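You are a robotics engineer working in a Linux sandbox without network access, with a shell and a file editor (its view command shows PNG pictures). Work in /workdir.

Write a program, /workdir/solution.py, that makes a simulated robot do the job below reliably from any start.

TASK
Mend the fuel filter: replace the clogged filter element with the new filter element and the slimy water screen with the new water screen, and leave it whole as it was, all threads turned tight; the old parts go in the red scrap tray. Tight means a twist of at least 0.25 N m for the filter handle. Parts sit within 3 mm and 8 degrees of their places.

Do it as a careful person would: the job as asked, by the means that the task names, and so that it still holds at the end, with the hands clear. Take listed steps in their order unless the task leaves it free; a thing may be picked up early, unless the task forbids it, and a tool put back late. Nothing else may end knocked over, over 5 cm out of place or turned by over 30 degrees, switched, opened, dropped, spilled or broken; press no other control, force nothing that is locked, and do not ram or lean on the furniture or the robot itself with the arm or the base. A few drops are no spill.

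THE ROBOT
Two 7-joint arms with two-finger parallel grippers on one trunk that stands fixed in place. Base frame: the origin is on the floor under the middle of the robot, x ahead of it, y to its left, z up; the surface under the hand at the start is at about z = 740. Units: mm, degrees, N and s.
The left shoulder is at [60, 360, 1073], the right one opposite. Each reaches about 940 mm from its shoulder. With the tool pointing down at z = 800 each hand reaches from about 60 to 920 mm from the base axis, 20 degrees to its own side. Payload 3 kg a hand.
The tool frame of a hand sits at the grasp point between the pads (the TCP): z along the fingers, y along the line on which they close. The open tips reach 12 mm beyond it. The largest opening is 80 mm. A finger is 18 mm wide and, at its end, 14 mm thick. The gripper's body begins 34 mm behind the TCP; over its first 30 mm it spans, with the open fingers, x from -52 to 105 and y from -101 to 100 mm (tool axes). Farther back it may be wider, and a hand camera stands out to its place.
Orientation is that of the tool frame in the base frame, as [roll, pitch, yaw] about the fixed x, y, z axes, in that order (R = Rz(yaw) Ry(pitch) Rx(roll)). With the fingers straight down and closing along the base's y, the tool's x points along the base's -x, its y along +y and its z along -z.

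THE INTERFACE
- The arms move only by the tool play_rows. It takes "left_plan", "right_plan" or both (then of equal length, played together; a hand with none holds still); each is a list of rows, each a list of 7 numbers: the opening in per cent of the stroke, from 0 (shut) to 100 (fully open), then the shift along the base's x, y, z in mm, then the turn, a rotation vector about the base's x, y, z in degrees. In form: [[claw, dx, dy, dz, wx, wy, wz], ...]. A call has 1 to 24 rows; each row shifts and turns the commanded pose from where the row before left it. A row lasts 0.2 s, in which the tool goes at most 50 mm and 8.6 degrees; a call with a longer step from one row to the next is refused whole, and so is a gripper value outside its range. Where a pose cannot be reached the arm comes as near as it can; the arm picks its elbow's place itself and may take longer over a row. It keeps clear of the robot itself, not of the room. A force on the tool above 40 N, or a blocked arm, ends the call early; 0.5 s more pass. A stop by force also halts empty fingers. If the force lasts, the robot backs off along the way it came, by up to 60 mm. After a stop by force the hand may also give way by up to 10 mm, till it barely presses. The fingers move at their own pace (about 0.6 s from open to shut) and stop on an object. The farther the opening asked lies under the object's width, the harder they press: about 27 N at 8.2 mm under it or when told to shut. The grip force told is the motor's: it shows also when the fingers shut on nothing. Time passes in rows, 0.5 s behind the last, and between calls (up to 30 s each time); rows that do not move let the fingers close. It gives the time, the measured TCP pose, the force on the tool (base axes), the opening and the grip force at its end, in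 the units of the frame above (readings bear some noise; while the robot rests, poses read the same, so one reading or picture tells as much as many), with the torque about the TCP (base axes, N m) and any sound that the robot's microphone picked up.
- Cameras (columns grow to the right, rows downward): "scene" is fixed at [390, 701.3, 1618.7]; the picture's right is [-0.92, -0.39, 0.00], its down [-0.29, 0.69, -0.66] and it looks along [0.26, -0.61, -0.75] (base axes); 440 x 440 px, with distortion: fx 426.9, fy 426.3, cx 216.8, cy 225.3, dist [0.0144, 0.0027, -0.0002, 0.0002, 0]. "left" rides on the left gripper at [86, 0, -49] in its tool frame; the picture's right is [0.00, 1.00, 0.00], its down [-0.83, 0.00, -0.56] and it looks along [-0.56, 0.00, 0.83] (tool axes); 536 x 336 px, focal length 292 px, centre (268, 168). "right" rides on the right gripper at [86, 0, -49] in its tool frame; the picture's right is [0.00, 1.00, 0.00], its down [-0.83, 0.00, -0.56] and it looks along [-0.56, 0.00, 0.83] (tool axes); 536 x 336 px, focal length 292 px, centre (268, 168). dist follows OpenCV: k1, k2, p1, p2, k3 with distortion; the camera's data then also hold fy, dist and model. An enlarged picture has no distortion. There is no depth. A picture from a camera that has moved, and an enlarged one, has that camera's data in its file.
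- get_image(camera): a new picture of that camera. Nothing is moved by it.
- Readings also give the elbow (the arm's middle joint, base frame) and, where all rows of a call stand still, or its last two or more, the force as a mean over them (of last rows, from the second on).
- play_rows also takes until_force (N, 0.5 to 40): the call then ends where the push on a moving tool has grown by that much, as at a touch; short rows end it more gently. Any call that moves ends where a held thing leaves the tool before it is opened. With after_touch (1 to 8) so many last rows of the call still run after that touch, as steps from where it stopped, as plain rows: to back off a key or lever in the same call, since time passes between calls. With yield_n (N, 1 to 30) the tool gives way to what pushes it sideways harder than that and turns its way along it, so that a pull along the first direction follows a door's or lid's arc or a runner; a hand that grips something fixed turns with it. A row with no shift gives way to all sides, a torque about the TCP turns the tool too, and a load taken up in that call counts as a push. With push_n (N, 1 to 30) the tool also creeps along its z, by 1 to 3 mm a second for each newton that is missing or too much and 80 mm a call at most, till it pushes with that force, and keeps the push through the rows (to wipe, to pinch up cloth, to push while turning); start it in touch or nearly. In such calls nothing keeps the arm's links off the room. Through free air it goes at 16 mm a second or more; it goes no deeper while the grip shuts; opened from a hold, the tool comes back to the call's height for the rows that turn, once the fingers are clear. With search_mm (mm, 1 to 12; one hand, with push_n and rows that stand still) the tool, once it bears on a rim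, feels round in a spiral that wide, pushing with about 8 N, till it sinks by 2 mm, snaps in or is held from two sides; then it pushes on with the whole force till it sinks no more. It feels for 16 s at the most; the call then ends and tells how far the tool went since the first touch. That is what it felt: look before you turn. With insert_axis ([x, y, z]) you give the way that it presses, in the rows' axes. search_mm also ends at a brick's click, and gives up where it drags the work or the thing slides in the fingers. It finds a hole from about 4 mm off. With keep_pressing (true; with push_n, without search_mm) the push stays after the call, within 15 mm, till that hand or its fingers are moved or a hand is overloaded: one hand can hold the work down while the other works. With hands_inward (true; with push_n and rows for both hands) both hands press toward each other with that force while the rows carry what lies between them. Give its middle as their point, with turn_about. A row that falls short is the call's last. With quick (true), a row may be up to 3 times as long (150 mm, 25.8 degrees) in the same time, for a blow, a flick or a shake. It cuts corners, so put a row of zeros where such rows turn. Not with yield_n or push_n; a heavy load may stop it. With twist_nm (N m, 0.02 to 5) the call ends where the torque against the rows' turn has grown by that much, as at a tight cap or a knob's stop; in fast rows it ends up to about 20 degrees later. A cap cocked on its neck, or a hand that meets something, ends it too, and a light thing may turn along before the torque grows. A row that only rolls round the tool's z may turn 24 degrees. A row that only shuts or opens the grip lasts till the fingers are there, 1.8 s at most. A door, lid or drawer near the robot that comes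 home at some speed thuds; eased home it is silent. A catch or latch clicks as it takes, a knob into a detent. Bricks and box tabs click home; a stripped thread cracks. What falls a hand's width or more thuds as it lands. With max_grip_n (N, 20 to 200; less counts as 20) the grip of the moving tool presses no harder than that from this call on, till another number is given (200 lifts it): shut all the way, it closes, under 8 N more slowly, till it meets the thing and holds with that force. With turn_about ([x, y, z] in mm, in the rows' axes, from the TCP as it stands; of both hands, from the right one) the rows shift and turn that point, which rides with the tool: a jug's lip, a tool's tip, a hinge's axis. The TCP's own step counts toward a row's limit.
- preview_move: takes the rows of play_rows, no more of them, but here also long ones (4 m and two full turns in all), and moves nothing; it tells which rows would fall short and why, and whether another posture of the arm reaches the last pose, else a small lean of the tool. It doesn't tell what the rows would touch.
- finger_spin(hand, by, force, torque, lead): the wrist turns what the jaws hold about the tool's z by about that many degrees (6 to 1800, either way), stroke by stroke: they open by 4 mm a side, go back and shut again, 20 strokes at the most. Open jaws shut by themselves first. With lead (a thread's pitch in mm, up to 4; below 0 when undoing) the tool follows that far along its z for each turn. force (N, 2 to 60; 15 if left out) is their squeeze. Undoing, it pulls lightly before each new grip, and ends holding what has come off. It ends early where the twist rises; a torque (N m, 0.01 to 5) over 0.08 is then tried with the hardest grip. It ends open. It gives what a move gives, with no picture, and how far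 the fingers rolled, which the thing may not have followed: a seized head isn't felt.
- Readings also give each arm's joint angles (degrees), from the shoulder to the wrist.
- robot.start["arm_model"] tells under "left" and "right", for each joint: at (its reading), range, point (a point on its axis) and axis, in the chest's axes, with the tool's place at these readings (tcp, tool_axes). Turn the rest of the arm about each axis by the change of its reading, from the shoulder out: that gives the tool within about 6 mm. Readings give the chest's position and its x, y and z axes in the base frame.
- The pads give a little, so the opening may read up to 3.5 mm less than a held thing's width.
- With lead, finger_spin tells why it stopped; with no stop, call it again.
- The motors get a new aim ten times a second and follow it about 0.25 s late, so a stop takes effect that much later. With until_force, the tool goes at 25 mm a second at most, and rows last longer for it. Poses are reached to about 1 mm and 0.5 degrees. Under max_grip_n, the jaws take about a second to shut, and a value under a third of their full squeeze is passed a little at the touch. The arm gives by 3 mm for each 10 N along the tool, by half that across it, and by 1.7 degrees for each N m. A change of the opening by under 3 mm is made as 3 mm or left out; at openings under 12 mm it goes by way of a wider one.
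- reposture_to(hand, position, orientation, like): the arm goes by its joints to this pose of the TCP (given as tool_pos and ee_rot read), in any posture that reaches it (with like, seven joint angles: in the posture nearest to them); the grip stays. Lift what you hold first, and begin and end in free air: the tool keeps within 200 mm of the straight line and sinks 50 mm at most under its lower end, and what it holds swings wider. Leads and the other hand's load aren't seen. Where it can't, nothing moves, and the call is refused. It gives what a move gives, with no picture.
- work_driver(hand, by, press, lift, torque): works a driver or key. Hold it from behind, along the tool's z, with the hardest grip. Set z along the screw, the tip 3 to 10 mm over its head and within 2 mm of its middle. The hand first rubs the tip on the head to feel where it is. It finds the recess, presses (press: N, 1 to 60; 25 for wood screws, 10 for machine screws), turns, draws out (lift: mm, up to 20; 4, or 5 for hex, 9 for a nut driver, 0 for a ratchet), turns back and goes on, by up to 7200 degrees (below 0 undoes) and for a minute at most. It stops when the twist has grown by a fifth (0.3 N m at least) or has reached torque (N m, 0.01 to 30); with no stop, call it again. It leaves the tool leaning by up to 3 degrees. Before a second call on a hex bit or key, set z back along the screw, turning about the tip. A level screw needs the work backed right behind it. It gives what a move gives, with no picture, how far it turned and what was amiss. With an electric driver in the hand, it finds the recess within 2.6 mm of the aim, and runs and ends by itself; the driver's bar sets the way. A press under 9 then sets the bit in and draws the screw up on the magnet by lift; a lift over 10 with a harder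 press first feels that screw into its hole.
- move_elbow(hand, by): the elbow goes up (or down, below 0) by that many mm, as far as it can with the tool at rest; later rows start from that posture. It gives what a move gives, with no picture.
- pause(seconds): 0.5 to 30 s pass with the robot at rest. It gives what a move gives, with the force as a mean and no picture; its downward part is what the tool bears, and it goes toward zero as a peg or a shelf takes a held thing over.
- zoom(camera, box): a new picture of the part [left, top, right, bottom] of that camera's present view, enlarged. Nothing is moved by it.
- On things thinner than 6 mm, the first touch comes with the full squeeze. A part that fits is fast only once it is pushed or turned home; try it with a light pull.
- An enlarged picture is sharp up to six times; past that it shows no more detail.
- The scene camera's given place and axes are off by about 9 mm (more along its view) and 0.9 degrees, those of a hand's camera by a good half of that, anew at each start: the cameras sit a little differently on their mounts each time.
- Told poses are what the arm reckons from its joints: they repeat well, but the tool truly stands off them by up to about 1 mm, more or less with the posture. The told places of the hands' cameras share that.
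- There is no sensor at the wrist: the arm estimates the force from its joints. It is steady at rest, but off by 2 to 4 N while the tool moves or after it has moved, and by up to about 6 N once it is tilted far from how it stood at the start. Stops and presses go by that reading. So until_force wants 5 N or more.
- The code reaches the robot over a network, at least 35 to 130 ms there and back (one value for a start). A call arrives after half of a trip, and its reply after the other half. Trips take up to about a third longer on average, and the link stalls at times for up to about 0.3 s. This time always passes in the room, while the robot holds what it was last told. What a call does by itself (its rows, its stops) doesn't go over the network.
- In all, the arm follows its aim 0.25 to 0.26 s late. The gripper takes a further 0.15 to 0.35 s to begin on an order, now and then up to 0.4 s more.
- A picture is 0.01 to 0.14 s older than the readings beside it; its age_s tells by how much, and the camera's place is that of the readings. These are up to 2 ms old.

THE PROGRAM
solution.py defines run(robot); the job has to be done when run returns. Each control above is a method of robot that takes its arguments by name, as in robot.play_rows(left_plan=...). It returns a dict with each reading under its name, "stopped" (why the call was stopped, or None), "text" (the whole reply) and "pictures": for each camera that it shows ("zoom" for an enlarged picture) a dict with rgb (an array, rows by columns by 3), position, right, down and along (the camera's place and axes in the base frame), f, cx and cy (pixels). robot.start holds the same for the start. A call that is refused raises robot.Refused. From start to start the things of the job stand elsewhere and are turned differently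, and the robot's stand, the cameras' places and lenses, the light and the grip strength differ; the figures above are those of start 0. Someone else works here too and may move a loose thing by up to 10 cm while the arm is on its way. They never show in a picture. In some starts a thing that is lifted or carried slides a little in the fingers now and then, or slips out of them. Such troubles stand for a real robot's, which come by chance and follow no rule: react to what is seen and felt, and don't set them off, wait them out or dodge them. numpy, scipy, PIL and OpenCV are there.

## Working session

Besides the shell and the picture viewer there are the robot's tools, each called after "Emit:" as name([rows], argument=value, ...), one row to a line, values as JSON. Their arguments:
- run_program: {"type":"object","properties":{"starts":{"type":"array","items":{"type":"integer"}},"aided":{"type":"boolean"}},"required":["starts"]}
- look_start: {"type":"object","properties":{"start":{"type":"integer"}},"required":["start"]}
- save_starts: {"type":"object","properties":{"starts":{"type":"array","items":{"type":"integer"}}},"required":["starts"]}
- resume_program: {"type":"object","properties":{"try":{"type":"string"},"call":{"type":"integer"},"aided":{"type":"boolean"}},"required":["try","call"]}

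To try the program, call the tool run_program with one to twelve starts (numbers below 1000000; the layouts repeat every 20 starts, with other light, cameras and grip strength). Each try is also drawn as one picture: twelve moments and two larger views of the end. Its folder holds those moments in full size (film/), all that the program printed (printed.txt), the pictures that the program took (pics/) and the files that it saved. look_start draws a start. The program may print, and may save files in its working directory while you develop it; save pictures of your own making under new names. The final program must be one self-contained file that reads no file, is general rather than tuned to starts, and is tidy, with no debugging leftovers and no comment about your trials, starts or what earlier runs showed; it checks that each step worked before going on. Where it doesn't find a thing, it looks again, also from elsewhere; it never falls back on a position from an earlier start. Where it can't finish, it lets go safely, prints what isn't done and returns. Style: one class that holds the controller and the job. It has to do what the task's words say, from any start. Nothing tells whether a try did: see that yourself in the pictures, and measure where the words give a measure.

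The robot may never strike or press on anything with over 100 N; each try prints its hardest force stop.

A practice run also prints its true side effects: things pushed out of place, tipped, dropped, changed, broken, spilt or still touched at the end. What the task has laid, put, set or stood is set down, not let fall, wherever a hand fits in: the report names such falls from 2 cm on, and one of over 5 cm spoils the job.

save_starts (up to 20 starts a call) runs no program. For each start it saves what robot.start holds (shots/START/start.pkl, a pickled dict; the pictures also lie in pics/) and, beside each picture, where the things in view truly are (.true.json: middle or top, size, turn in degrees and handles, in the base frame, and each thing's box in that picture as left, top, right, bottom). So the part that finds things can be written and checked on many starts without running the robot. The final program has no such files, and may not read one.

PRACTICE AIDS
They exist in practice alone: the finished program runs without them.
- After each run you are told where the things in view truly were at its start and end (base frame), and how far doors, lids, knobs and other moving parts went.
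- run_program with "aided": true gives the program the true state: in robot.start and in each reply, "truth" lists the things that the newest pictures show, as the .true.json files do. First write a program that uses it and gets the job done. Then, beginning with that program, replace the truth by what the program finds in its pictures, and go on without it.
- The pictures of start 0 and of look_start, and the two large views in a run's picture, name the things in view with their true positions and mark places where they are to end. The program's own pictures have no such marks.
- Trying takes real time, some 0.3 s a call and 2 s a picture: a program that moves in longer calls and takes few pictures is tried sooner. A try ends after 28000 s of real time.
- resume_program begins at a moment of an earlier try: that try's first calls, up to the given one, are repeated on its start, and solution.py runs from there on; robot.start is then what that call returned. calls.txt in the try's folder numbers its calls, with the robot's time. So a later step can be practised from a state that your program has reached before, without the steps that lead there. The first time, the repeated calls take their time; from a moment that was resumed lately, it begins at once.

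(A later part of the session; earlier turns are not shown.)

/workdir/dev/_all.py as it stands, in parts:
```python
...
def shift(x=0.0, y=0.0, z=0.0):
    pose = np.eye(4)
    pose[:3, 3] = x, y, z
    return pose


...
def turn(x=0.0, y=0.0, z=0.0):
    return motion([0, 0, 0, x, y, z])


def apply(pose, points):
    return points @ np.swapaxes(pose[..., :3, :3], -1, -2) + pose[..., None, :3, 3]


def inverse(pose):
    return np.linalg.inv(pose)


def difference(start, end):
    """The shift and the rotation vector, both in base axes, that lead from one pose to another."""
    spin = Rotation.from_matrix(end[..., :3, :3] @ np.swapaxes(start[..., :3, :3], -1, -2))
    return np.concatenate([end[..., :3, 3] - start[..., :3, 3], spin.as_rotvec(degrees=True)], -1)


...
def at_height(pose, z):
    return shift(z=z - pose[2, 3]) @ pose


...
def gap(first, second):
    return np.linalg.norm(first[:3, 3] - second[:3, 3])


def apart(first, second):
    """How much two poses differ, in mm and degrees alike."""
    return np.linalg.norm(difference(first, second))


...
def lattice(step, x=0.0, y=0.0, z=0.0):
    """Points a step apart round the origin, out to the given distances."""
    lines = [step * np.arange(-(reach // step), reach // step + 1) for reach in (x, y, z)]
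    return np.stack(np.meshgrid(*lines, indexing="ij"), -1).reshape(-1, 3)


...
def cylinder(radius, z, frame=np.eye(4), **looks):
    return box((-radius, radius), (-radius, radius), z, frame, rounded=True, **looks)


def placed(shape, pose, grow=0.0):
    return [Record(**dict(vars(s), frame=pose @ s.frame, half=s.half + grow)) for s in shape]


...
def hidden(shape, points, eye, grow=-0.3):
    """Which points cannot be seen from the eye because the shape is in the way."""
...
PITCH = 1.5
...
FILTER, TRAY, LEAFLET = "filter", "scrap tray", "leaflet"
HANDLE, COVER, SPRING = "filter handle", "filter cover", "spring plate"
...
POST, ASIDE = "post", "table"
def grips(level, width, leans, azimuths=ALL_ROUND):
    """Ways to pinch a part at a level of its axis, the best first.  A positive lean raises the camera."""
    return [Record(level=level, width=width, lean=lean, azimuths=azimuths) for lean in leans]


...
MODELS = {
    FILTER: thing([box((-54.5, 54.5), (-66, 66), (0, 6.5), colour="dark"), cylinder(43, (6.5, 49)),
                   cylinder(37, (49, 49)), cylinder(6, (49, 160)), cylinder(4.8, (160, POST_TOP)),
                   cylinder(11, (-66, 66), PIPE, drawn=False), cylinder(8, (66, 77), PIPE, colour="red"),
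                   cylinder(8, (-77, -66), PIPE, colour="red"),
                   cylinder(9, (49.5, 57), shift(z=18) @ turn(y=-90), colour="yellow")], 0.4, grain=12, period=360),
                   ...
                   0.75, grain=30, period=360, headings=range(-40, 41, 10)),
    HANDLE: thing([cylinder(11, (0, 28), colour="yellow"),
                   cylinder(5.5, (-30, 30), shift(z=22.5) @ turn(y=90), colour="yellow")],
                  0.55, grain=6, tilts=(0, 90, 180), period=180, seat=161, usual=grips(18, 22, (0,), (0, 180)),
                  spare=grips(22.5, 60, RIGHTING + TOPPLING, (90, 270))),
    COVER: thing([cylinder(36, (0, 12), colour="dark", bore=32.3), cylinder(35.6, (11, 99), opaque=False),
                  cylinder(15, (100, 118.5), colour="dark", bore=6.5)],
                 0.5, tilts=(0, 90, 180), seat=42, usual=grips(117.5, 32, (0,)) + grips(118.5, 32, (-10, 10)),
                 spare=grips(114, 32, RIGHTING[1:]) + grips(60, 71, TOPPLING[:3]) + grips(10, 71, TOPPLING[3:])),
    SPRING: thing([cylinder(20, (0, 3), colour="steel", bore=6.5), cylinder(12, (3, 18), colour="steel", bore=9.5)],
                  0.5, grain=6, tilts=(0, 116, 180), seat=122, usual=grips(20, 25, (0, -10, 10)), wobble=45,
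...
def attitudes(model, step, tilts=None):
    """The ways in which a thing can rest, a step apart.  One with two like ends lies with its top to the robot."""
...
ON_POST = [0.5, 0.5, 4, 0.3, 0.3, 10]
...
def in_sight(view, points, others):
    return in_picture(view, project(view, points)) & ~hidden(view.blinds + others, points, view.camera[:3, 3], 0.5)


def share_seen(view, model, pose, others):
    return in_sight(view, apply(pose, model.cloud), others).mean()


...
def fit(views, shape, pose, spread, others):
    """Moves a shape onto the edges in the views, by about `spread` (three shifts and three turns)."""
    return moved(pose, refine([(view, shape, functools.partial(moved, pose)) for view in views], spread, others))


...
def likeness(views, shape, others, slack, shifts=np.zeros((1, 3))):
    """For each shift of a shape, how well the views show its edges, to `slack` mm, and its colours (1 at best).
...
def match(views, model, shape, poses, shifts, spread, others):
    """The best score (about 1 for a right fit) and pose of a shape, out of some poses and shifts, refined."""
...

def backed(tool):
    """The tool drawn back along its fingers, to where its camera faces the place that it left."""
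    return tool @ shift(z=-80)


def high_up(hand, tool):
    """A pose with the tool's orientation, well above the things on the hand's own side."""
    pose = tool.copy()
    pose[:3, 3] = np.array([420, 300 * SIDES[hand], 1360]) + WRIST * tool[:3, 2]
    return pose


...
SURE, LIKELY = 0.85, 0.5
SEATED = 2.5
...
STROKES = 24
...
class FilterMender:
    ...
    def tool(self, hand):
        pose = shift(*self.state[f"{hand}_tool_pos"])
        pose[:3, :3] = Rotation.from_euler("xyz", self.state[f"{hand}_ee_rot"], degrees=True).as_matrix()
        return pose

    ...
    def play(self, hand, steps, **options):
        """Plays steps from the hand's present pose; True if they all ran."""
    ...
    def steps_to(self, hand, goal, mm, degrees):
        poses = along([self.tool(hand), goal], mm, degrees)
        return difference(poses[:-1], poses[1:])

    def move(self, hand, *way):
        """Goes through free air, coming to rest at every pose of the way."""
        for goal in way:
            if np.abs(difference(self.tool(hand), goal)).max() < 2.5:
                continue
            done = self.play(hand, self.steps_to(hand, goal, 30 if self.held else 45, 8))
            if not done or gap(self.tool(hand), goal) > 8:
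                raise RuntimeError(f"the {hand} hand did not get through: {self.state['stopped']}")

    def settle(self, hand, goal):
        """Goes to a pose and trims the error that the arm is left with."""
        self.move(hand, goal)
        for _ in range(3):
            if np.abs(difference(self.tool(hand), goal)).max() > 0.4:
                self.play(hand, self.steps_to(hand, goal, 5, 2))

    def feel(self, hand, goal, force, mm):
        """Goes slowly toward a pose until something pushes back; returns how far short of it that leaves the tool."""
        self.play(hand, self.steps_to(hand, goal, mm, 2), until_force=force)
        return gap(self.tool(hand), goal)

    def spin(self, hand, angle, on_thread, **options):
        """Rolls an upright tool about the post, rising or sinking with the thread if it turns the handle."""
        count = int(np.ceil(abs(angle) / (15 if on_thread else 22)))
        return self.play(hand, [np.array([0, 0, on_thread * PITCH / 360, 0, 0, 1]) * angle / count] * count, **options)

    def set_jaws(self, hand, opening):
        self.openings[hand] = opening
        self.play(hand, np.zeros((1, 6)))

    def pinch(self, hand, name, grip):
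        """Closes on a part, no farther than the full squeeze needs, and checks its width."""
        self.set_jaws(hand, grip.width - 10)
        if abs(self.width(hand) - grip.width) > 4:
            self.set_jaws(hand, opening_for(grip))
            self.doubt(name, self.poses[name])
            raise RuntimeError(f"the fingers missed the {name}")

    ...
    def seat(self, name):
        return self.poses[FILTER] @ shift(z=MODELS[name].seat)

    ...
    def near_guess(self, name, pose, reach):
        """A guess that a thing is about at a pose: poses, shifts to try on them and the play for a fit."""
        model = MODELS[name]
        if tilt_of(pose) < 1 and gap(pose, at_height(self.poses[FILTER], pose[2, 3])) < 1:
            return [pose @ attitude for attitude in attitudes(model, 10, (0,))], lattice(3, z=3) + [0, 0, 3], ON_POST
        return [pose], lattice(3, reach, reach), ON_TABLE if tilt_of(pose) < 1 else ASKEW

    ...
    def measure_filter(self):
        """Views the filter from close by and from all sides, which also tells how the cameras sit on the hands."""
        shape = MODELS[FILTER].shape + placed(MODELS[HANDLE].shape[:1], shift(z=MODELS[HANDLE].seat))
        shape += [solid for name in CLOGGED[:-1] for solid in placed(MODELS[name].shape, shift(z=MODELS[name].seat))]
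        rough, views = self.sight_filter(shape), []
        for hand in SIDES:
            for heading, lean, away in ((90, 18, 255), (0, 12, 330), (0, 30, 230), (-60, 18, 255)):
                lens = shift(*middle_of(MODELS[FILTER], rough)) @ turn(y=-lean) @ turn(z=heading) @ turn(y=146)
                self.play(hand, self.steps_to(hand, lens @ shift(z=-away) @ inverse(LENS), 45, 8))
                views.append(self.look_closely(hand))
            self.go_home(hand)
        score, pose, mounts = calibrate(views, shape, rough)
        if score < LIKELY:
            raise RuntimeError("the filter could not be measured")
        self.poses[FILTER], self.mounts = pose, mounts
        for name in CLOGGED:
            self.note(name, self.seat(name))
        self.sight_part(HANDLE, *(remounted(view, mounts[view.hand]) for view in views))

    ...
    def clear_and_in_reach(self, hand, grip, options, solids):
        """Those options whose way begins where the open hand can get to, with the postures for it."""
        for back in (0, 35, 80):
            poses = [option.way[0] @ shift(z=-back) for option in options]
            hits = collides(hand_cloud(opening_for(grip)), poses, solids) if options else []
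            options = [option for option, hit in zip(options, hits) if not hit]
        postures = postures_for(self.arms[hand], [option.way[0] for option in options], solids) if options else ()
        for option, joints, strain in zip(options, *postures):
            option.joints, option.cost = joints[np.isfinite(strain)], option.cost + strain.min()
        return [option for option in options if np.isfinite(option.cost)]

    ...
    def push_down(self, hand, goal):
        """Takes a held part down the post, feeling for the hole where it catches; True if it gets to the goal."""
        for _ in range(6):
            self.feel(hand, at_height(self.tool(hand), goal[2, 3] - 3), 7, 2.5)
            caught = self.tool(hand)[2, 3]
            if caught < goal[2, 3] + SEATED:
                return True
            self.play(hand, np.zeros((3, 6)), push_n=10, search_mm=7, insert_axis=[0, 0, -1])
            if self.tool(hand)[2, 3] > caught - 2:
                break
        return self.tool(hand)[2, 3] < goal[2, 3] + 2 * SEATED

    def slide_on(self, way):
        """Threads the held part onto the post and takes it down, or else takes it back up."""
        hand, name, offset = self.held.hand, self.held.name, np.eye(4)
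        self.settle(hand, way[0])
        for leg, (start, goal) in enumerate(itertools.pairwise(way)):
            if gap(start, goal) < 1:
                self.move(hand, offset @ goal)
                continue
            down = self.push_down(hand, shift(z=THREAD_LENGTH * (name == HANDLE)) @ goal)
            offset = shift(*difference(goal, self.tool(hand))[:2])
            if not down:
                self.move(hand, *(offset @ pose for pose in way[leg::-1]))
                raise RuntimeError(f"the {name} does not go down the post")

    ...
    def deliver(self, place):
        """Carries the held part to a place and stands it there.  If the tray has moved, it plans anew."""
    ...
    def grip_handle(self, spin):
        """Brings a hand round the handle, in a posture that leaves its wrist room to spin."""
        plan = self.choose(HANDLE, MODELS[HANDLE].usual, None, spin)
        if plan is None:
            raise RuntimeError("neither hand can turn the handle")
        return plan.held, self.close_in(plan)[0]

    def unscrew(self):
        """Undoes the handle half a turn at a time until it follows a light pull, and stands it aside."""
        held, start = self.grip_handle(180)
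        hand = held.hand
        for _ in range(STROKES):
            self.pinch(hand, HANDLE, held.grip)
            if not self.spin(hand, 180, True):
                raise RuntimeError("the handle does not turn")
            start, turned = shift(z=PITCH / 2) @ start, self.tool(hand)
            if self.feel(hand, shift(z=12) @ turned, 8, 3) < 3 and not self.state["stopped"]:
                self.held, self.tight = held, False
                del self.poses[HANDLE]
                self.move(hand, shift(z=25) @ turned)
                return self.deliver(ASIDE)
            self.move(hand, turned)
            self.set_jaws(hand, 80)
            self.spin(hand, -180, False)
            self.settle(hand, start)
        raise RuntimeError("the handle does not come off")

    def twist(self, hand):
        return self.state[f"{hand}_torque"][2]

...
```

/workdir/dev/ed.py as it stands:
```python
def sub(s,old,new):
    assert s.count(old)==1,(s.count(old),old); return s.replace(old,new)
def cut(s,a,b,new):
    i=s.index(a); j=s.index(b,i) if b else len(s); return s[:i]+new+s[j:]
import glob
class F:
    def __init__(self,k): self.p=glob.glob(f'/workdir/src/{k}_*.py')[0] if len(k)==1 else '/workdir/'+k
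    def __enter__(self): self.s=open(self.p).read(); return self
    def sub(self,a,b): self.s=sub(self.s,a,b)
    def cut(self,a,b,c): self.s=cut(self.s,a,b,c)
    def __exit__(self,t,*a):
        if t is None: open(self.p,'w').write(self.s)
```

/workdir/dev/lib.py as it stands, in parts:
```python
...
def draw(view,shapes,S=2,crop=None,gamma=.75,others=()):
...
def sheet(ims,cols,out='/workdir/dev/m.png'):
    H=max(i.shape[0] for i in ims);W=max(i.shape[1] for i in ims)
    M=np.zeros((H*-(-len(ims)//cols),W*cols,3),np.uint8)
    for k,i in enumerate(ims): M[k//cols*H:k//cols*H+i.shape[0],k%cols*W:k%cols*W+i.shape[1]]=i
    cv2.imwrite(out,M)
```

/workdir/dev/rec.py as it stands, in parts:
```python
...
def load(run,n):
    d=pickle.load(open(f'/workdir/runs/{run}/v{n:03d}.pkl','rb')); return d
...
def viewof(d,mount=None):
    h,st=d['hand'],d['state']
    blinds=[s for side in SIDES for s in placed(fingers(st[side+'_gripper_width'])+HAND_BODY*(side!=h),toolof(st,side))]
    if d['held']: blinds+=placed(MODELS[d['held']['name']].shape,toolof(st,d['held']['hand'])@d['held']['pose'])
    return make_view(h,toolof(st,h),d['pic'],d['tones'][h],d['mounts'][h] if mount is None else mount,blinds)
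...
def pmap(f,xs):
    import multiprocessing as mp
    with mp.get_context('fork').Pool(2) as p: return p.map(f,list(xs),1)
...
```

View /workdir/dev/m.png

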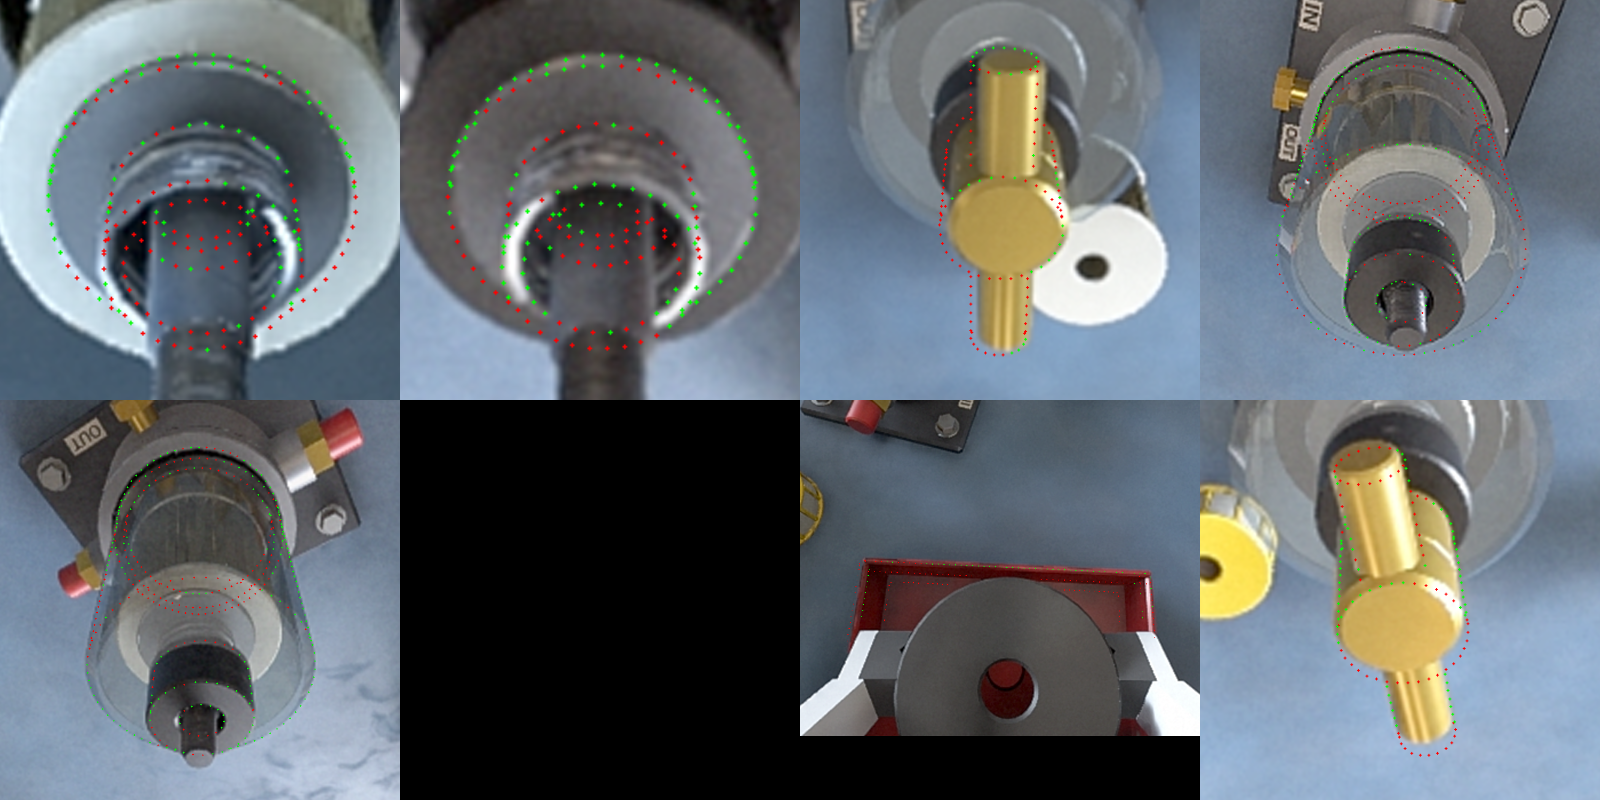

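```bash
cd /workdir && cat > dev/t.py <<'EOF'
exec(open('/workdir/dev/ed.py').read())
with F('e') as f:
    f.sub('''            if np.abs(difference(self.tool(hand), goal)).max() < 2.5:
                continue
            done = self.play(hand, self.steps_to(hand, goal, 30 if self.held else 45, 8))
            if not done or gap(self.tool(hand), goal) > 8:
                raise RuntimeError(f"the {hand} hand did not get through: {self.state['stopped']}")
''','''            for allowed in (2.5, 6):
                if (np.abs(difference(self.tool(hand), goal)).max() > allowed
                        and not self.play(hand, self.steps_to(hand, goal, 30 if self.held else 45, 8))):
                    raise RuntimeError(f"the {hand} hand was stopped: {self.state['stopped']}")
            if gap(self.tool(hand), goal) > 10:
                raise RuntimeError(f"the {hand} hand fell short")
''')
    f.sub('''    def spin(self, hand,''','''    def give_way(self, hand):
        """Takes out the spring of an arm that is left pressing."""
        force = np.array(self.state[f"{hand}_ft_force"])
        if np.linalg.norm(force) > 7:
            self.play(hand, [np.r_[force * [0.15, 0.15, 0.2], 0, 0, 0]])

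    def spin(self, hand,''')
    f.sub('''            return [pose @ attitude for attitude in attitudes(model, 10, (0,))], lattice(3, z=3) + [0, 0, 3], ON_POST
''','''            rises = np.outer(np.arange(self.seat(name)[2, 3] - pose[2, 3], 7, 3), [0, 0, 1])
            return [pose @ attitude for attitude in attitudes(model, 10, (0,))], rises, ON_POST
''')
    f.sub('''        if score < LIKELY:
            del self.poses[TRAY]
''','''        if apart(before, pose) < 10:
            return True
        if score < LIKELY:
            del self.poses[TRAY]
''')
    f.cut('''        for _ in range(6):
            self.feel(hand, at_height(self.tool(hand), goal[2, 3] - 3), 7, 2.5)''','''    def slide_on''','''        for _ in range(6):
            self.feel(hand, at_height(self.tool(hand), goal[2, 3] - 3), 7, 2.5)
            caught = self.tool(hand)[2, 3]
            if caught > goal[2, 3] + SEATED:
                self.play(hand, np.zeros((3, 6)), push_n=10, search_mm=7, insert_axis=[0, 0, -1])
                self.give_way(hand)
            if not goal[2, 3] + SEATED < self.tool(hand)[2, 3] < caught - 2:
                break
        return self.tool(hand)[2, 3] < goal[2, 3] + 2 * SEATED

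''')
    f.cut('''    def unscrew(self):''','''    def twist(''','''    def follows_pull(self, hand):
        """Pulls lightly upward for as long as that gains some way; True if the hand's load comes free."""
        goal, left = shift(z=20) @ self.tool(hand), 20
        while 8 < (now := self.feel(hand, goal, 8, 3)) < left - 3:
            left = now
        return now <= 8

    def unscrew(self):
        """Undoes the handle half a turn at a time until it follows a light pull, and stands it aside."""
        held, start = self.grip_handle(180)
        hand = held.hand
        for _ in range(STROKES):
            self.pinch(hand, HANDLE, held.grip)
            done = self.spin(hand, 180, True, twist_nm=1.5)
            start, turned = shift(z=PITCH / 2) @ start, self.tool(hand)
            if self.follows_pull(hand):
                self.held, self.tight = held, False
                del self.poses[HANDLE]
                self.move(hand, shift(z=25) @ turned)
                return self.deliver(ASIDE)
            self.move(hand, turned)
            self.set_jaws(hand, 80)
            if not done:
                raise RuntimeError("the handle does not turn")
            self.spin(hand, -180, False)
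            self.settle(hand, start)
        raise RuntimeError("the handle does not come off")

''')
    f.sub('''        for back in (0, 35, 80):
            poses = [option.way[0] @ shift(z=-back) for option in options]
''','''        for share in (0, 0.4, 1):
            poses = [backed(option.way[0], share) for option in options]
''')
with F('d') as f:
    f.cut('def backed(tool):','def high_up','''def backed(tool, share=1):
    """The tool drawn back along its fingers, and a little to the robot, till its camera faces the place it left."""
    return shift(x=12 * share * tool[2, 2]) @ tool @ shift(z=-80 * share)


''')
with F('c') as f:
    f.sub('''    return in_sight(view, apply(pose, model.cloud), others).mean()
''','''    """How much of the side that a thing turns to the camera is in the view."""
    front = model.cloud[~hidden(model.shape, model.cloud, (inverse(pose) @ view.camera)[:3, 3])]
    return in_sight(view, apply(pose, front), others).sum() / max(len(front), 1)
''')
EOF
python dev/t.py
cat > dev/tune.py <<'EOF'
exec(open('/workdir/dev/rec.py').read())
import re
def cases(name):
    out=[]
    for f in sorted(glob.glob('/workdir/runs/021*/log.txt')):
        run=f.split('/')[-2]; prev=''
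        for l in open(f):
            m=re.match(r'  rec v(\d+) (.*?) n=1 s=(\S+) at \[(.*?)\] err \[(.*?)\]',l)
            if m and m[2]==name and (prev.startswith('  release') or 'plan' in prev):
                d=load(run,int(m[1])); t=d['truth'][name]
                if np.abs(np.array(m[5].split(),float)).max()<5 and not t['tilt']:
                    v=viewof(d); z=t['foot_top_z'][0]
                    others=[s for n,p in d['poses'].items() if n!=name for s in placed(MODELS[n].shape,p)]
                    out.append((v,shift(*np.array(m[4].split(),float)[:2],z)@turn(z=t['yaw']),others))
            prev=l
    return out
SH={HANDLE:(lambda R,H,r,L,z:[cylinder(R,(0,H),colour='yellow'),cylinder(r,(-L,L),shift(z=z)@turn(y=90),colour='yellow')],[11,28,5.5,30,22.5]),
 SPRING:(lambda R,h,r,H,b:[cylinder(R,(0,h),colour='steel',bore=6.5),cylinder(r,(h,H),colour='steel',bore=b)],[20,3,12,18,9.5]),
 COVER:(lambda R,h,G,k,z0,H,b:[cylinder(R,(0,h),colour='dark',bore=32.3),cylinder(G,(11,99),opaque=False),cylinder(k,(z0,H),colour='dark',bore=b)],[36,12,35.6,15,100,118.5,6.5])}
def ev(p):
    sh=mk(*p); s=[]
    for v,pose,others in C:
        q=fit([v],sh,pose,[2,2,.01,.01,.01,3],others); s.append(likeness([v],placed(sh,q),others,.5)[0])
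    return np.mean(s)
name=sys.argv[1]; mk,p=SH[name]; C=cases(name)[::2]; p=np.array(p,float); best=ev(p); print(len(C),best)
for step in (1,1,.5,.5,.25):
    for i in range(len(p)):
        t=[p+np.eye(len(p))[i]*step*s for s in (-1,1)]; r=pmap(ev,t)
        if max(r)>best: best=max(r); p=t[int(np.argmax(r))]
    print(step,p.tolist(),round(best,3),flush=True)
sh=mk(*p); print('z',np.sort([fit([v],sh,q:=fit([v],sh,pose,[2,2,.01,.01,.01,3],o),ON_POST,o)[2,3]-pose[2,3] for v,pose,o in C]))
EOF
export OMP_NUM_THREADS=1 OPENBLAS_NUM_THREADS=1; time python dev/tune.py "filter handle"; python dev/tune.py "spring plate"; python dev/tune.py "filter cover"
```

```text
32 0.5613186836185913
1 [11.0, 27.0, 4.5, 30.0, 22.5] 0.576
1 [11.0, 27.0, 4.5, 30.0, 22.5] 0.576
0.5 [10.5, 27.0, 4.5, 29.5, 22.5] 0.609
0.5 [10.5, 27.0, 5.0, 29.5, 22.0] 0.617
0.25 [10.5, 27.25, 5.0, 29.5, 21.75] 0.619
z [0.2 0.4 0.4 0.4 0.4 0.6 0.7 0.7 1.  1.1 1.1 1.1 1.1 1.1 1.1 1.2 1.2 1.3 1.3 1.3 1.3 1.3 1.4 1.4 1.5 1.5 1.6 1.8 1.9 2.  2.  2.3]
24 0.5348554733028967
1 [20.0, 2.0, 12.0, 18.0, 10.5] 0.591
1 [20.0, 2.0, 12.0, 18.0, 10.5] 0.591
0.5 [20.0, 2.0, 12.5, 17.5, 11.0] 0.606
0.5 [20.0, 2.5, 12.5, 17.5, 11.0] 0.609
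0.25 [20.0, 2.5, 12.25, 17.5, 11.0] 0.612
z [-2.  -1.3 -1.  -0.8 -0.7 -0.5 -0.5 -0.5 -0.2 -0.1 -0.1 -0.1 -0.1 -0.1  0.   0.3  0.5  0.6  0.6  0.7  0.7  0.8  1.4  1.8]
22 0.4535957816038913
1 [37.0, 12.0, 35.6, 15.0, 101.0, 118.5, 6.5] 0.463
1 [37.0, 12.0, 35.6, 15.0, 101.0, 118.5, 6.5] 0.463
0.5 [37.5, 12.0, 35.6, 14.5, 100.5, 118.5, 6.5] 0.467
0.5 [37.5, 12.0, 35.6, 14.5, 100.0, 118.5, 6.5] 0.468
0.25 [37.5, 12.0, 35.85, 14.5, 99.75, 118.25, 6.75] 0.471
z [-1.8 -1.  -0.7 -0.6 -0.6 -0.5 -0.4 -0.4 -0.3 -0.2 -0.2 -0.1 -0.   0.1  0.1  0.2  0.3  0.3  0.5  0.6  0.8  1.2]
real	0m29.938s
user	0m50.426s
sys	0m1.473s
```

```bash
cd /workdir && cat > dev/t.py <<'EOF'
exec(open('/workdir/dev/ed.py').read())
with F('b') as f:
    f.sub('cylinder(11, (0, 28), colour="yellow")','cylinder(10.7, (0, 27.5), colour="yellow")')
    f.sub('cylinder(5.5, (-30, 30), shift(z=22.5)','cylinder(5, (-29.5, 29.5), shift(z=22)')
    f.sub('grips(22.5, 60,','grips(22, 60,')
    f.sub('cylinder(15, (100, 118.5), colour="dark", bore=6.5)','cylinder(14.6, (100, 118.3), colour="dark", bore=6.7)')
    f.sub('''cylinder(20, (0, 3), colour="steel", bore=6.5), cylinder(12, (3, 18), colour="steel", bore=9.5)],''','''cylinder(20, (0, 2.5), colour="steel", bore=6.5),
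                   cylinder(12.2, (2.5, 17.6), colour="steel", bore=10.8)],''')
EOF
python dev/t.py; cat dev/mkset.py dev/tset.py
```

```text
exec(open('/workdir/dev/rec.py').read())
import re,collections
pat=re.compile(r'rec v(\d+) (.+?) n=(\d+) s=([\d.]+) at \[(.*?)\] err (?:\[(.*?)\]|None)')
cases=[]
for r in sorted(glob.glob('/workdir/runs/02*_start*')):
    seen=[]
    for l in open(r+'/log.txt'):
        m=pat.search(l)
        if not m or m[2] in (TRAY,LEAFLET) or m[3] in '08' or m[6] is None: continue
        n,name,k,s=int(m[1]),m[2],int(m[3]),float(m[4]); at=np.array(m[5].split(),float); err=np.array(m[6].split(),float)
        d=load(r.split('/')[-1],n); key=(name,d['hand'],k,d['box'] is None); tp=toolof(d['state'],d['hand'])[:3,3]
        if any(a==key and np.linalg.norm(b-at)<12 and np.linalg.norm(c-tp)<20 for a,b,c in seen): continue
        seen.append((key,at,tp))
        t=d['truth'][name]
        cases.append(dict(run=r.split('/')[-1],n=n,k=k,name=name,s=s,at=at,err=err,close=d['box'] is None,true=t,near=np.linalg.norm(err[:3])<25))
pickle.dump(cases,open('dev/cases.pkl','wb'))
c=collections.Counter((x['name'],x['close'],bool(x['near']),round((x['true'].get('tilt') or 0)/30)*30 if x['near'] else -1) for x in cases)
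for k in sorted(c): print(k,c[k],np.percentile([x['s'] for x in cases if (x['name'],x['close'],bool(x['near']),round((x['true'].get('tilt') or 0)/30)*30 if x['near'] else -1)==k],[0,10,50,90,100])*100)
exec(open('/workdir/dev/rec.py').read())
import collections,warnings
C=pickle.load(open('dev/cases.pkl','rb'))
fc=sorted([c for c in C if c['name']==COVER and not c['near'] and not c['close']],key=lambda c:-c['s'])
C=[c for c in C if not(c['name']==COVER and not c['near'] and not c['close'])]+fc[:50]+fc[50::25]
for c in C:
    if c['name']==COVER and np.linalg.norm(c['err'][:2])<60 and c['at'][2]<810: c['near']=True
def setup(c):
    ds=[load(c['run'],n) for n in range(c['n']-c['k']+1,c['n']+1)]; views=[viewof(d) for d in ds]; name=c['name']; model=MODELS[name]
    m=FilterMender.__new__(FilterMender); m.poses={k:v for k,v in ds[-1]['poses'].items() if k!=name}; F=m.poses[FILTER]
    at=c['at']; post=np.linalg.norm(at[:2]-F[:2,3])<14 and at[2]>F[2,3]+model.seat-3; tilt=c['err'][3]+(c['true'].get('tilt') or 0)
    if post and tilt<2.5: g=m.near_guess(name,m.seat(name),9)
    elif post:
        rise=min(POST_TOP-model.seat,48 if name==COVER else np.inf)/2; middle=m.seat(name)@shift(z=rise)@shift(*model.middle)
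        g=([middle@a@shift(*-model.middle) for a in attitudes(model,30,(0,8))],lattice(3,3,3,rise),ASKEW)
    else:
        spot=np.r_[at[:2]+[2,-2],740+4*m.in_tray(at)]
        if c['close'] and tilt<2 and name!=HANDLE: g=m.near_guess(name,resting(model,np.eye(4),spot),15)
        else: g=([resting(model,a,spot) for a in attitudes(model,15)],lattice(model.grain/2,1.5*model.grain,1.5*model.grain),ON_TABLE)
    return m,views,g,post
def one(c):
    m,views,g,post=setup(c); t=time.time(); s,p=m.recognise(c['name'],views,g); model=MODELS[c['name']]
    e=np.linalg.norm(middle_of(model,p)-c['true']['centre']); return dict(c,s2=s,pose=p,e=e,post=post,dt=time.time()-t,te=abs(tilt_of(p)-(c['true'].get('tilt') or 0)))
def report(R,key='s2'):
    G=collections.defaultdict(list)
    for r in R: G[(r['name'][-12:],'true' if r['near'] else 'FALSE',('close' if r['close'] else 'far')+(' post' if r['post'] else '')+(' lying' if r['near'] and (r['true'].get('tilt') or 0)>30 else '') if r['near'] else '')].append(r)
    for k in sorted(G):
        v=np.sort([r[key] for r in G[k]])*100; e=[r['e'] for r in G[k]]
        print(*k,len(v),(v[::-1][:8] if k[1]=='FALSE' else np.r_[v[:4],np.median(v),v.max()]).round().astype(int), '' if k[1]=='FALSE' else f'err {np.median(e):.1f} max {max(e):.1f} tilt {max(r["te"] for r in G[k]):.0f}')
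if sys.argv[0].endswith('tset.py'):
    names=sys.argv[1:]; R=pmap(one,[c for c in C if not names or any(n in c['name'] for n in names)]); pickle.dump(R,open('dev/res.pkl','wb')); report(R)
```

```bash
cd /workdir && sed -n 60,92p runs/021_start67/log.txt | grep -v leaflet | cut -c1-170; sed -n 186,240p runs/021_start67/log.txt | grep -v leaflet | cut -c1-170; grep -c leaflet runs/021*/log.txt
```

```text
MISHAP RuntimeError: the filter cover is not in the fingers [195]
  rec v56 filter handle n=1 s=0.82 at [ 676.2 -396.8  754. ] err [-4.8  2.2 -0.   0. ]
  rec v57 filter handle n=1 s=0.84 at [ 676.  -396.7  754. ] err [-5.   2.3 -0.   0. ]
  rec v58 filter handle n=1 s=0.25 at [ 656.6 -392.1  754. ] err [-24.4   6.9  -0.  180. ]
  rec v59 filter handle n=1 s=0.25 at [ 617.4 -257.6  751. ] err [-63.6 141.4  -3.   90. ]
  rec v60 filter handle n=1 s=0.03 at [804.8   2.1 754. ] err [123.8 401.1  -0.  180. ]
  rec v61 filter cover n=1 s=0.83 at [449.1 435.3 775.8] err [-1.9  1.3 -0.2  0. ]
  rec v62 filter cover n=1 s=0.16 at [937.  445.5 775.8] err [486.   11.5  -0.2   0. ]
  rec v63 filter cover n=1 s=0.16 at [944.2 453.5 775.8] err [493.2  19.5  -0.2  -0. ]
  rec v64 filter cover n=1 s=0.15 at [879.2 462.  775.8] err [428.2  28.   -0.2   0. ]
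  rec v67 filter cover n=1 s=0.17 at [954.2 469.7 775.8] err [503.2  35.7  -0.2   0. ]
  rec v68 filter cover n=1 s=0.16 at [1028.9  -38.1  775.8] err [ 577.9 -472.1   -0.2   -0. ]
  rec v69 filter cover n=1 s=0.17 at [918.8 466.7 775.8] err [467.8  32.7  -0.2  -0. ]
  rec v70 filter cover n=1 s=0.14 at [886.4 462.7 775.8] err [435.4  28.7  -0.2  -0. ]
  rec v73 filter cover n=1 s=0.16 at [867.5 458.8 775.8] err [416.5  24.8  -0.2  -0. ]
  rec v74 filter cover n=1 s=0.11 at [703.8 471.2 775.8] err [252.8  37.2  -0.2  -0. ]
  rec v75 filter cover n=1 s=0.12 at [997.3 -46.6 775.8] err [ 546.3 -480.6   -0.2    0. ]
  rec v76 filter cover n=1 s=0.09 at [777.1 458.  799.2] err [326.1  24.   23.2 -90. ]
  rec v79 filter cover n=1 s=0.21 at [294.5 454.  775.8] err [-156.5   20.    -0.2   -0. ]
  rec v80 filter cover n=1 s=0.17 at [447.6 442.9 775.8] err [-3.4  8.9 -0.2  0. ]
  rec v81 filter cover n=1 s=0.11 at [550.8 492.7 775.8] err [99.8 58.7 -0.2  0. ]
  rec v82 filter cover n=1 s=0.14 at [514.3 479.9 775.8] err [63.3 45.9 -0.2 -0. ]
  rec v85 filter cover n=1 s=0.29 at [974.4 476.9 775.8] err [523.4  42.9  -0.2  -0. ]
  rec v87 filter cover n=2 s=0.29 at [806.8  43.3 775.8] err [ 355.8 -390.7   -0.2   -0. ]
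  rec v88 filter cover n=1 s=0.22 at [1033.   404.   775.8] err [582.  -30.   -0.2   0. ]
  rec v89 filter cover n=1 s=0.23 at [1032.6  404.1  775.8] err [581.6 -29.9  -0.2   0. ]
  rec v92 filter cover n=1 s=1.11 at [449.  433.7 775.9] err [-2.  -0.3 -0.1 -0. ]
[255] t=514 plan spring plate -> table cpu=1.3 ('right', 0, 105, [35.0, -38.0, -20.0, 140.0, -13.0, 77.0, 97.0], array([ 800., -180.,  760.]))
  rec v185 new filter element n=1 s=1.24 at [ 562.1 -212.2  768. ] err [-0.9 -0.2 -0.   0. ]
  pinch new filter element 54.8 43.5 [-0.2, 0.4, -0.2]
   [448] t=816 right z=[604.3, -149.9, 958.1] F=[-0.9, 1.4, -0.9] Tz=-0.44 w=44.9 {} stopped in row 6 (right hand): the held thing left the tool; the comma 
MISHAP RuntimeError: the new filter element is not in the fingers [448]
  rec v190 filter handle n=1 s=0.84 at [ 676.7 -396.8  754. ] err [-4.3  2.2 -0.   0. ]
  rec v191 filter handle n=1 s=0.69 at [ 676.9 -396.9  754. ] err [-4.1  2.1 -0.   0. ]
  rec v192 filter handle n=1 s=0.13 at [ 542.  -191.4  751. ] err [-139.   207.6   -3.    90. ]
  rec v193 filter handle n=1 s=0.24 at [ 694.1 -397.4  751. ] err [13.1  1.6 -3.  90. ]
  rec v194 filter handle n=1 s=0.20 at [ 668.5 -394.   754. ] err [-12.5   5.    0.    0. ]
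  rec v196 spring plate n=2 s=0.80 at [ 795.6 -179.7  748.9] err [-5.4  2.3 -0.1  0. ]
  rec v198 spring plate n=2 s=0.79 at [ 796.9 -181.1  749. ] err [-4.1  0.9 -0.   0. ]
  rec v199 spring plate n=1 s=0.35 at [ 548.9 -188.8  755.2] err [-252.1   -6.8    6.2  116. ]
  rec v200 spring plate n=1 s=0.25 at [ 516.5 -194.6  755.2] err [-284.5  -12.6    6.2  116. ]
  rec v201 spring plate n=1 s=0.17 at [ 865.4 -400.1  755.2] err [  64.4 -218.1    6.2  116. ]
  rec v203 new filter element n=2 s=0.12 at [638.5 -89.  832. ] err [ 90.5 113.   64.  -89.9]
  rec v205 new filter element n=2 s=0.15 at [636.6 -88.2 832.5] err [ 88.6 113.8  64.5 -86.7]
  rec v206 new filter element n=1 s=1.17 at [ 545.4 -200.6  768. ] err [-2.6  1.4 -0.  -0. ]
[474] t=859 plan new filter element -> post cpu=0.5 ('right', 50, -117, [12.0, -33.0, 3.0, 142.0, 41.0, 50.0, -69.0], array([639.4, -88.1, 851.9]))
  rec v207 new filter element n=1 s=0.79 at [ 547.1 -201.5  768.7] err [-0.9  0.5  0.7 -0.1]
  pinch new filter element 54.6 41.7 [0.2, 0.6, -0.8]
  post shift [-0.3 -0.5] held err [-0.2  0.5  0.9  0.3]
   [493] t=892 right z=[639.5, -88.1, 852.9] F=[0.6, -0.3, 1.3] Tz=0.3 w=54.6 {'until_force': 7} stopped in row 2 (right hand): the force on the tool changed by as muc 
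  release new filter element [639.5 -88.1 852.9] [0.6, -0.3, 1.3]
  rec v209 new filter element n=1 s=1.00 at [639.3 -90.  833.2] err [-0.7  0.  -0.8  0.3]
  rec v213 filter handle n=1 s=0.70 at [ 676.6 -397.   754. ] err [-4.4  2.  -0.   0. ]
  rec v214 filter handle n=1 s=0.81 at [ 676.5 -397.   754. ] err [-4.5  2.  -0.   0. ]
  rec v215 filter handle n=1 s=0.21 at [ 656.9 -392.3  754. ] err [-24.1   6.7  -0.  180. ]
  rec v216 filter handle n=1 s=0.15 at [ 674.3 -418.9  754. ] err [ -6.7 -19.9  -0.    0. ]
  rec v217 filter handle n=1 s=0.23 at [ 693.7 -397.5  751. ] err [12.7  1.5 -3.  90. ]
  rec v219 spring plate n=2 s=0.74 at [ 795.2 -179.3  748.9] err [-5.8  2.7 -0.1  0. ]
  rec v221 spring plate n=2 s=0.80 at [ 796.9 -181.2  749. ] err [-4.1  0.8 -0.   0. ]
  rec v222 spring plate n=1 s=0.14 at [ 753.4 -230.1  755.2] err [-47.6 -48.1   6.2 116. ]
  rec v223 spring plate n=1 s=0.21 at [ 862.4 -403.4  755.2] err [  61.4 -221.4    6.2  116. ]
  rec v225 spring plate n=2 s=0.11 at [ 852.3 -337.2  755.2] err [  51.3 -155.2    6.2  116. ]
[517] t=933 plan spring plate -> post cpu=0.4 ('right', 0, 105, [39.0, -39.0, -23.0, 140.0, -15.0, 77.0, 99.0], array([639.4, -89.8, 881.9]))
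  rec v226 spring plate n=1 s=1.09 at [ 799.8 -182.1  749. ] err [-1.2 -0.1 -0.   0. ]
  pinch spring plate 24.8 41.6 [-0.2, -0.3, 1.3]
  post shift [ 0.  -0.4] held err [-0.6 -0.6 -1.1  0.1]
   [532] t=957 right z=[639.3, -90.1, 881.5] F=[-0.8, -0.1, 0.5] Tz=0.12 w=24.8 {'until_force': 7} stopped in row 4 (right hand): the force on the tool changed by as muc 
  release spring plate [639.3 -90.1 881.5] [-0.8, -0.1, 0.5]
  rec v228 spring plate n=1 s=0.83 at [638.7 -90.1 869. ] err [-0.3 -0.1 -2.   0. ]
runs/021_start52/log.txt:1
runs/021_start53/log.txt:1
runs/021_start54/log.txt:1
runs/021_start55/log.txt:1
runs/021_start56/log.txt:1
runs/021_start57/log.txt:1
runs/021_start58/log.txt:1
runs/021_start59/log.txt:1
runs/021_start60/log.txt:1
runs/021_start63/log.txt:1
runs/021_start65/log.txt:1
runs/021_start67/log.txt:41
```

```bash
cd /workdir && export OMP_NUM_THREADS=1 OPENBLAS_NUM_THREADS=1; cat > dev/t.py <<'EOF'
exec(open('/workdir/dev/rec.py').read())
ims=[]
for run,ns in [('021_start67',(31,32,33,34)),]:
  for n in ns:
    d=load(run,n); v=viewof(d); p=d['poses'][LEAFLET]; others=[s for k,q in d['poses'].items() if k!=LEAFLET for s in placed(MODELS[k].shape,q)]
    print(n,d['hand'],d['box'],share_seen(v,MODELS[LEAFLET],p,others),likeness([v],placed(MODELS[LEAFLET].shape,p),others,3))
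    ims.append(draw(v,[placed(MODELS[LEAFLET].shape,p)],S=1.5))
sheet(ims,2)
EOF
python dev/t.py
```

```text
31 left None 0.5625 [0.4]
32 right None 0.3236514522821577 [0.1]
33 right [214, 134, 536, 336] 0.33195020746887965 [0.1]
34 right [204, 128, 536, 336] 0.3278008298755187 [0.1]
```

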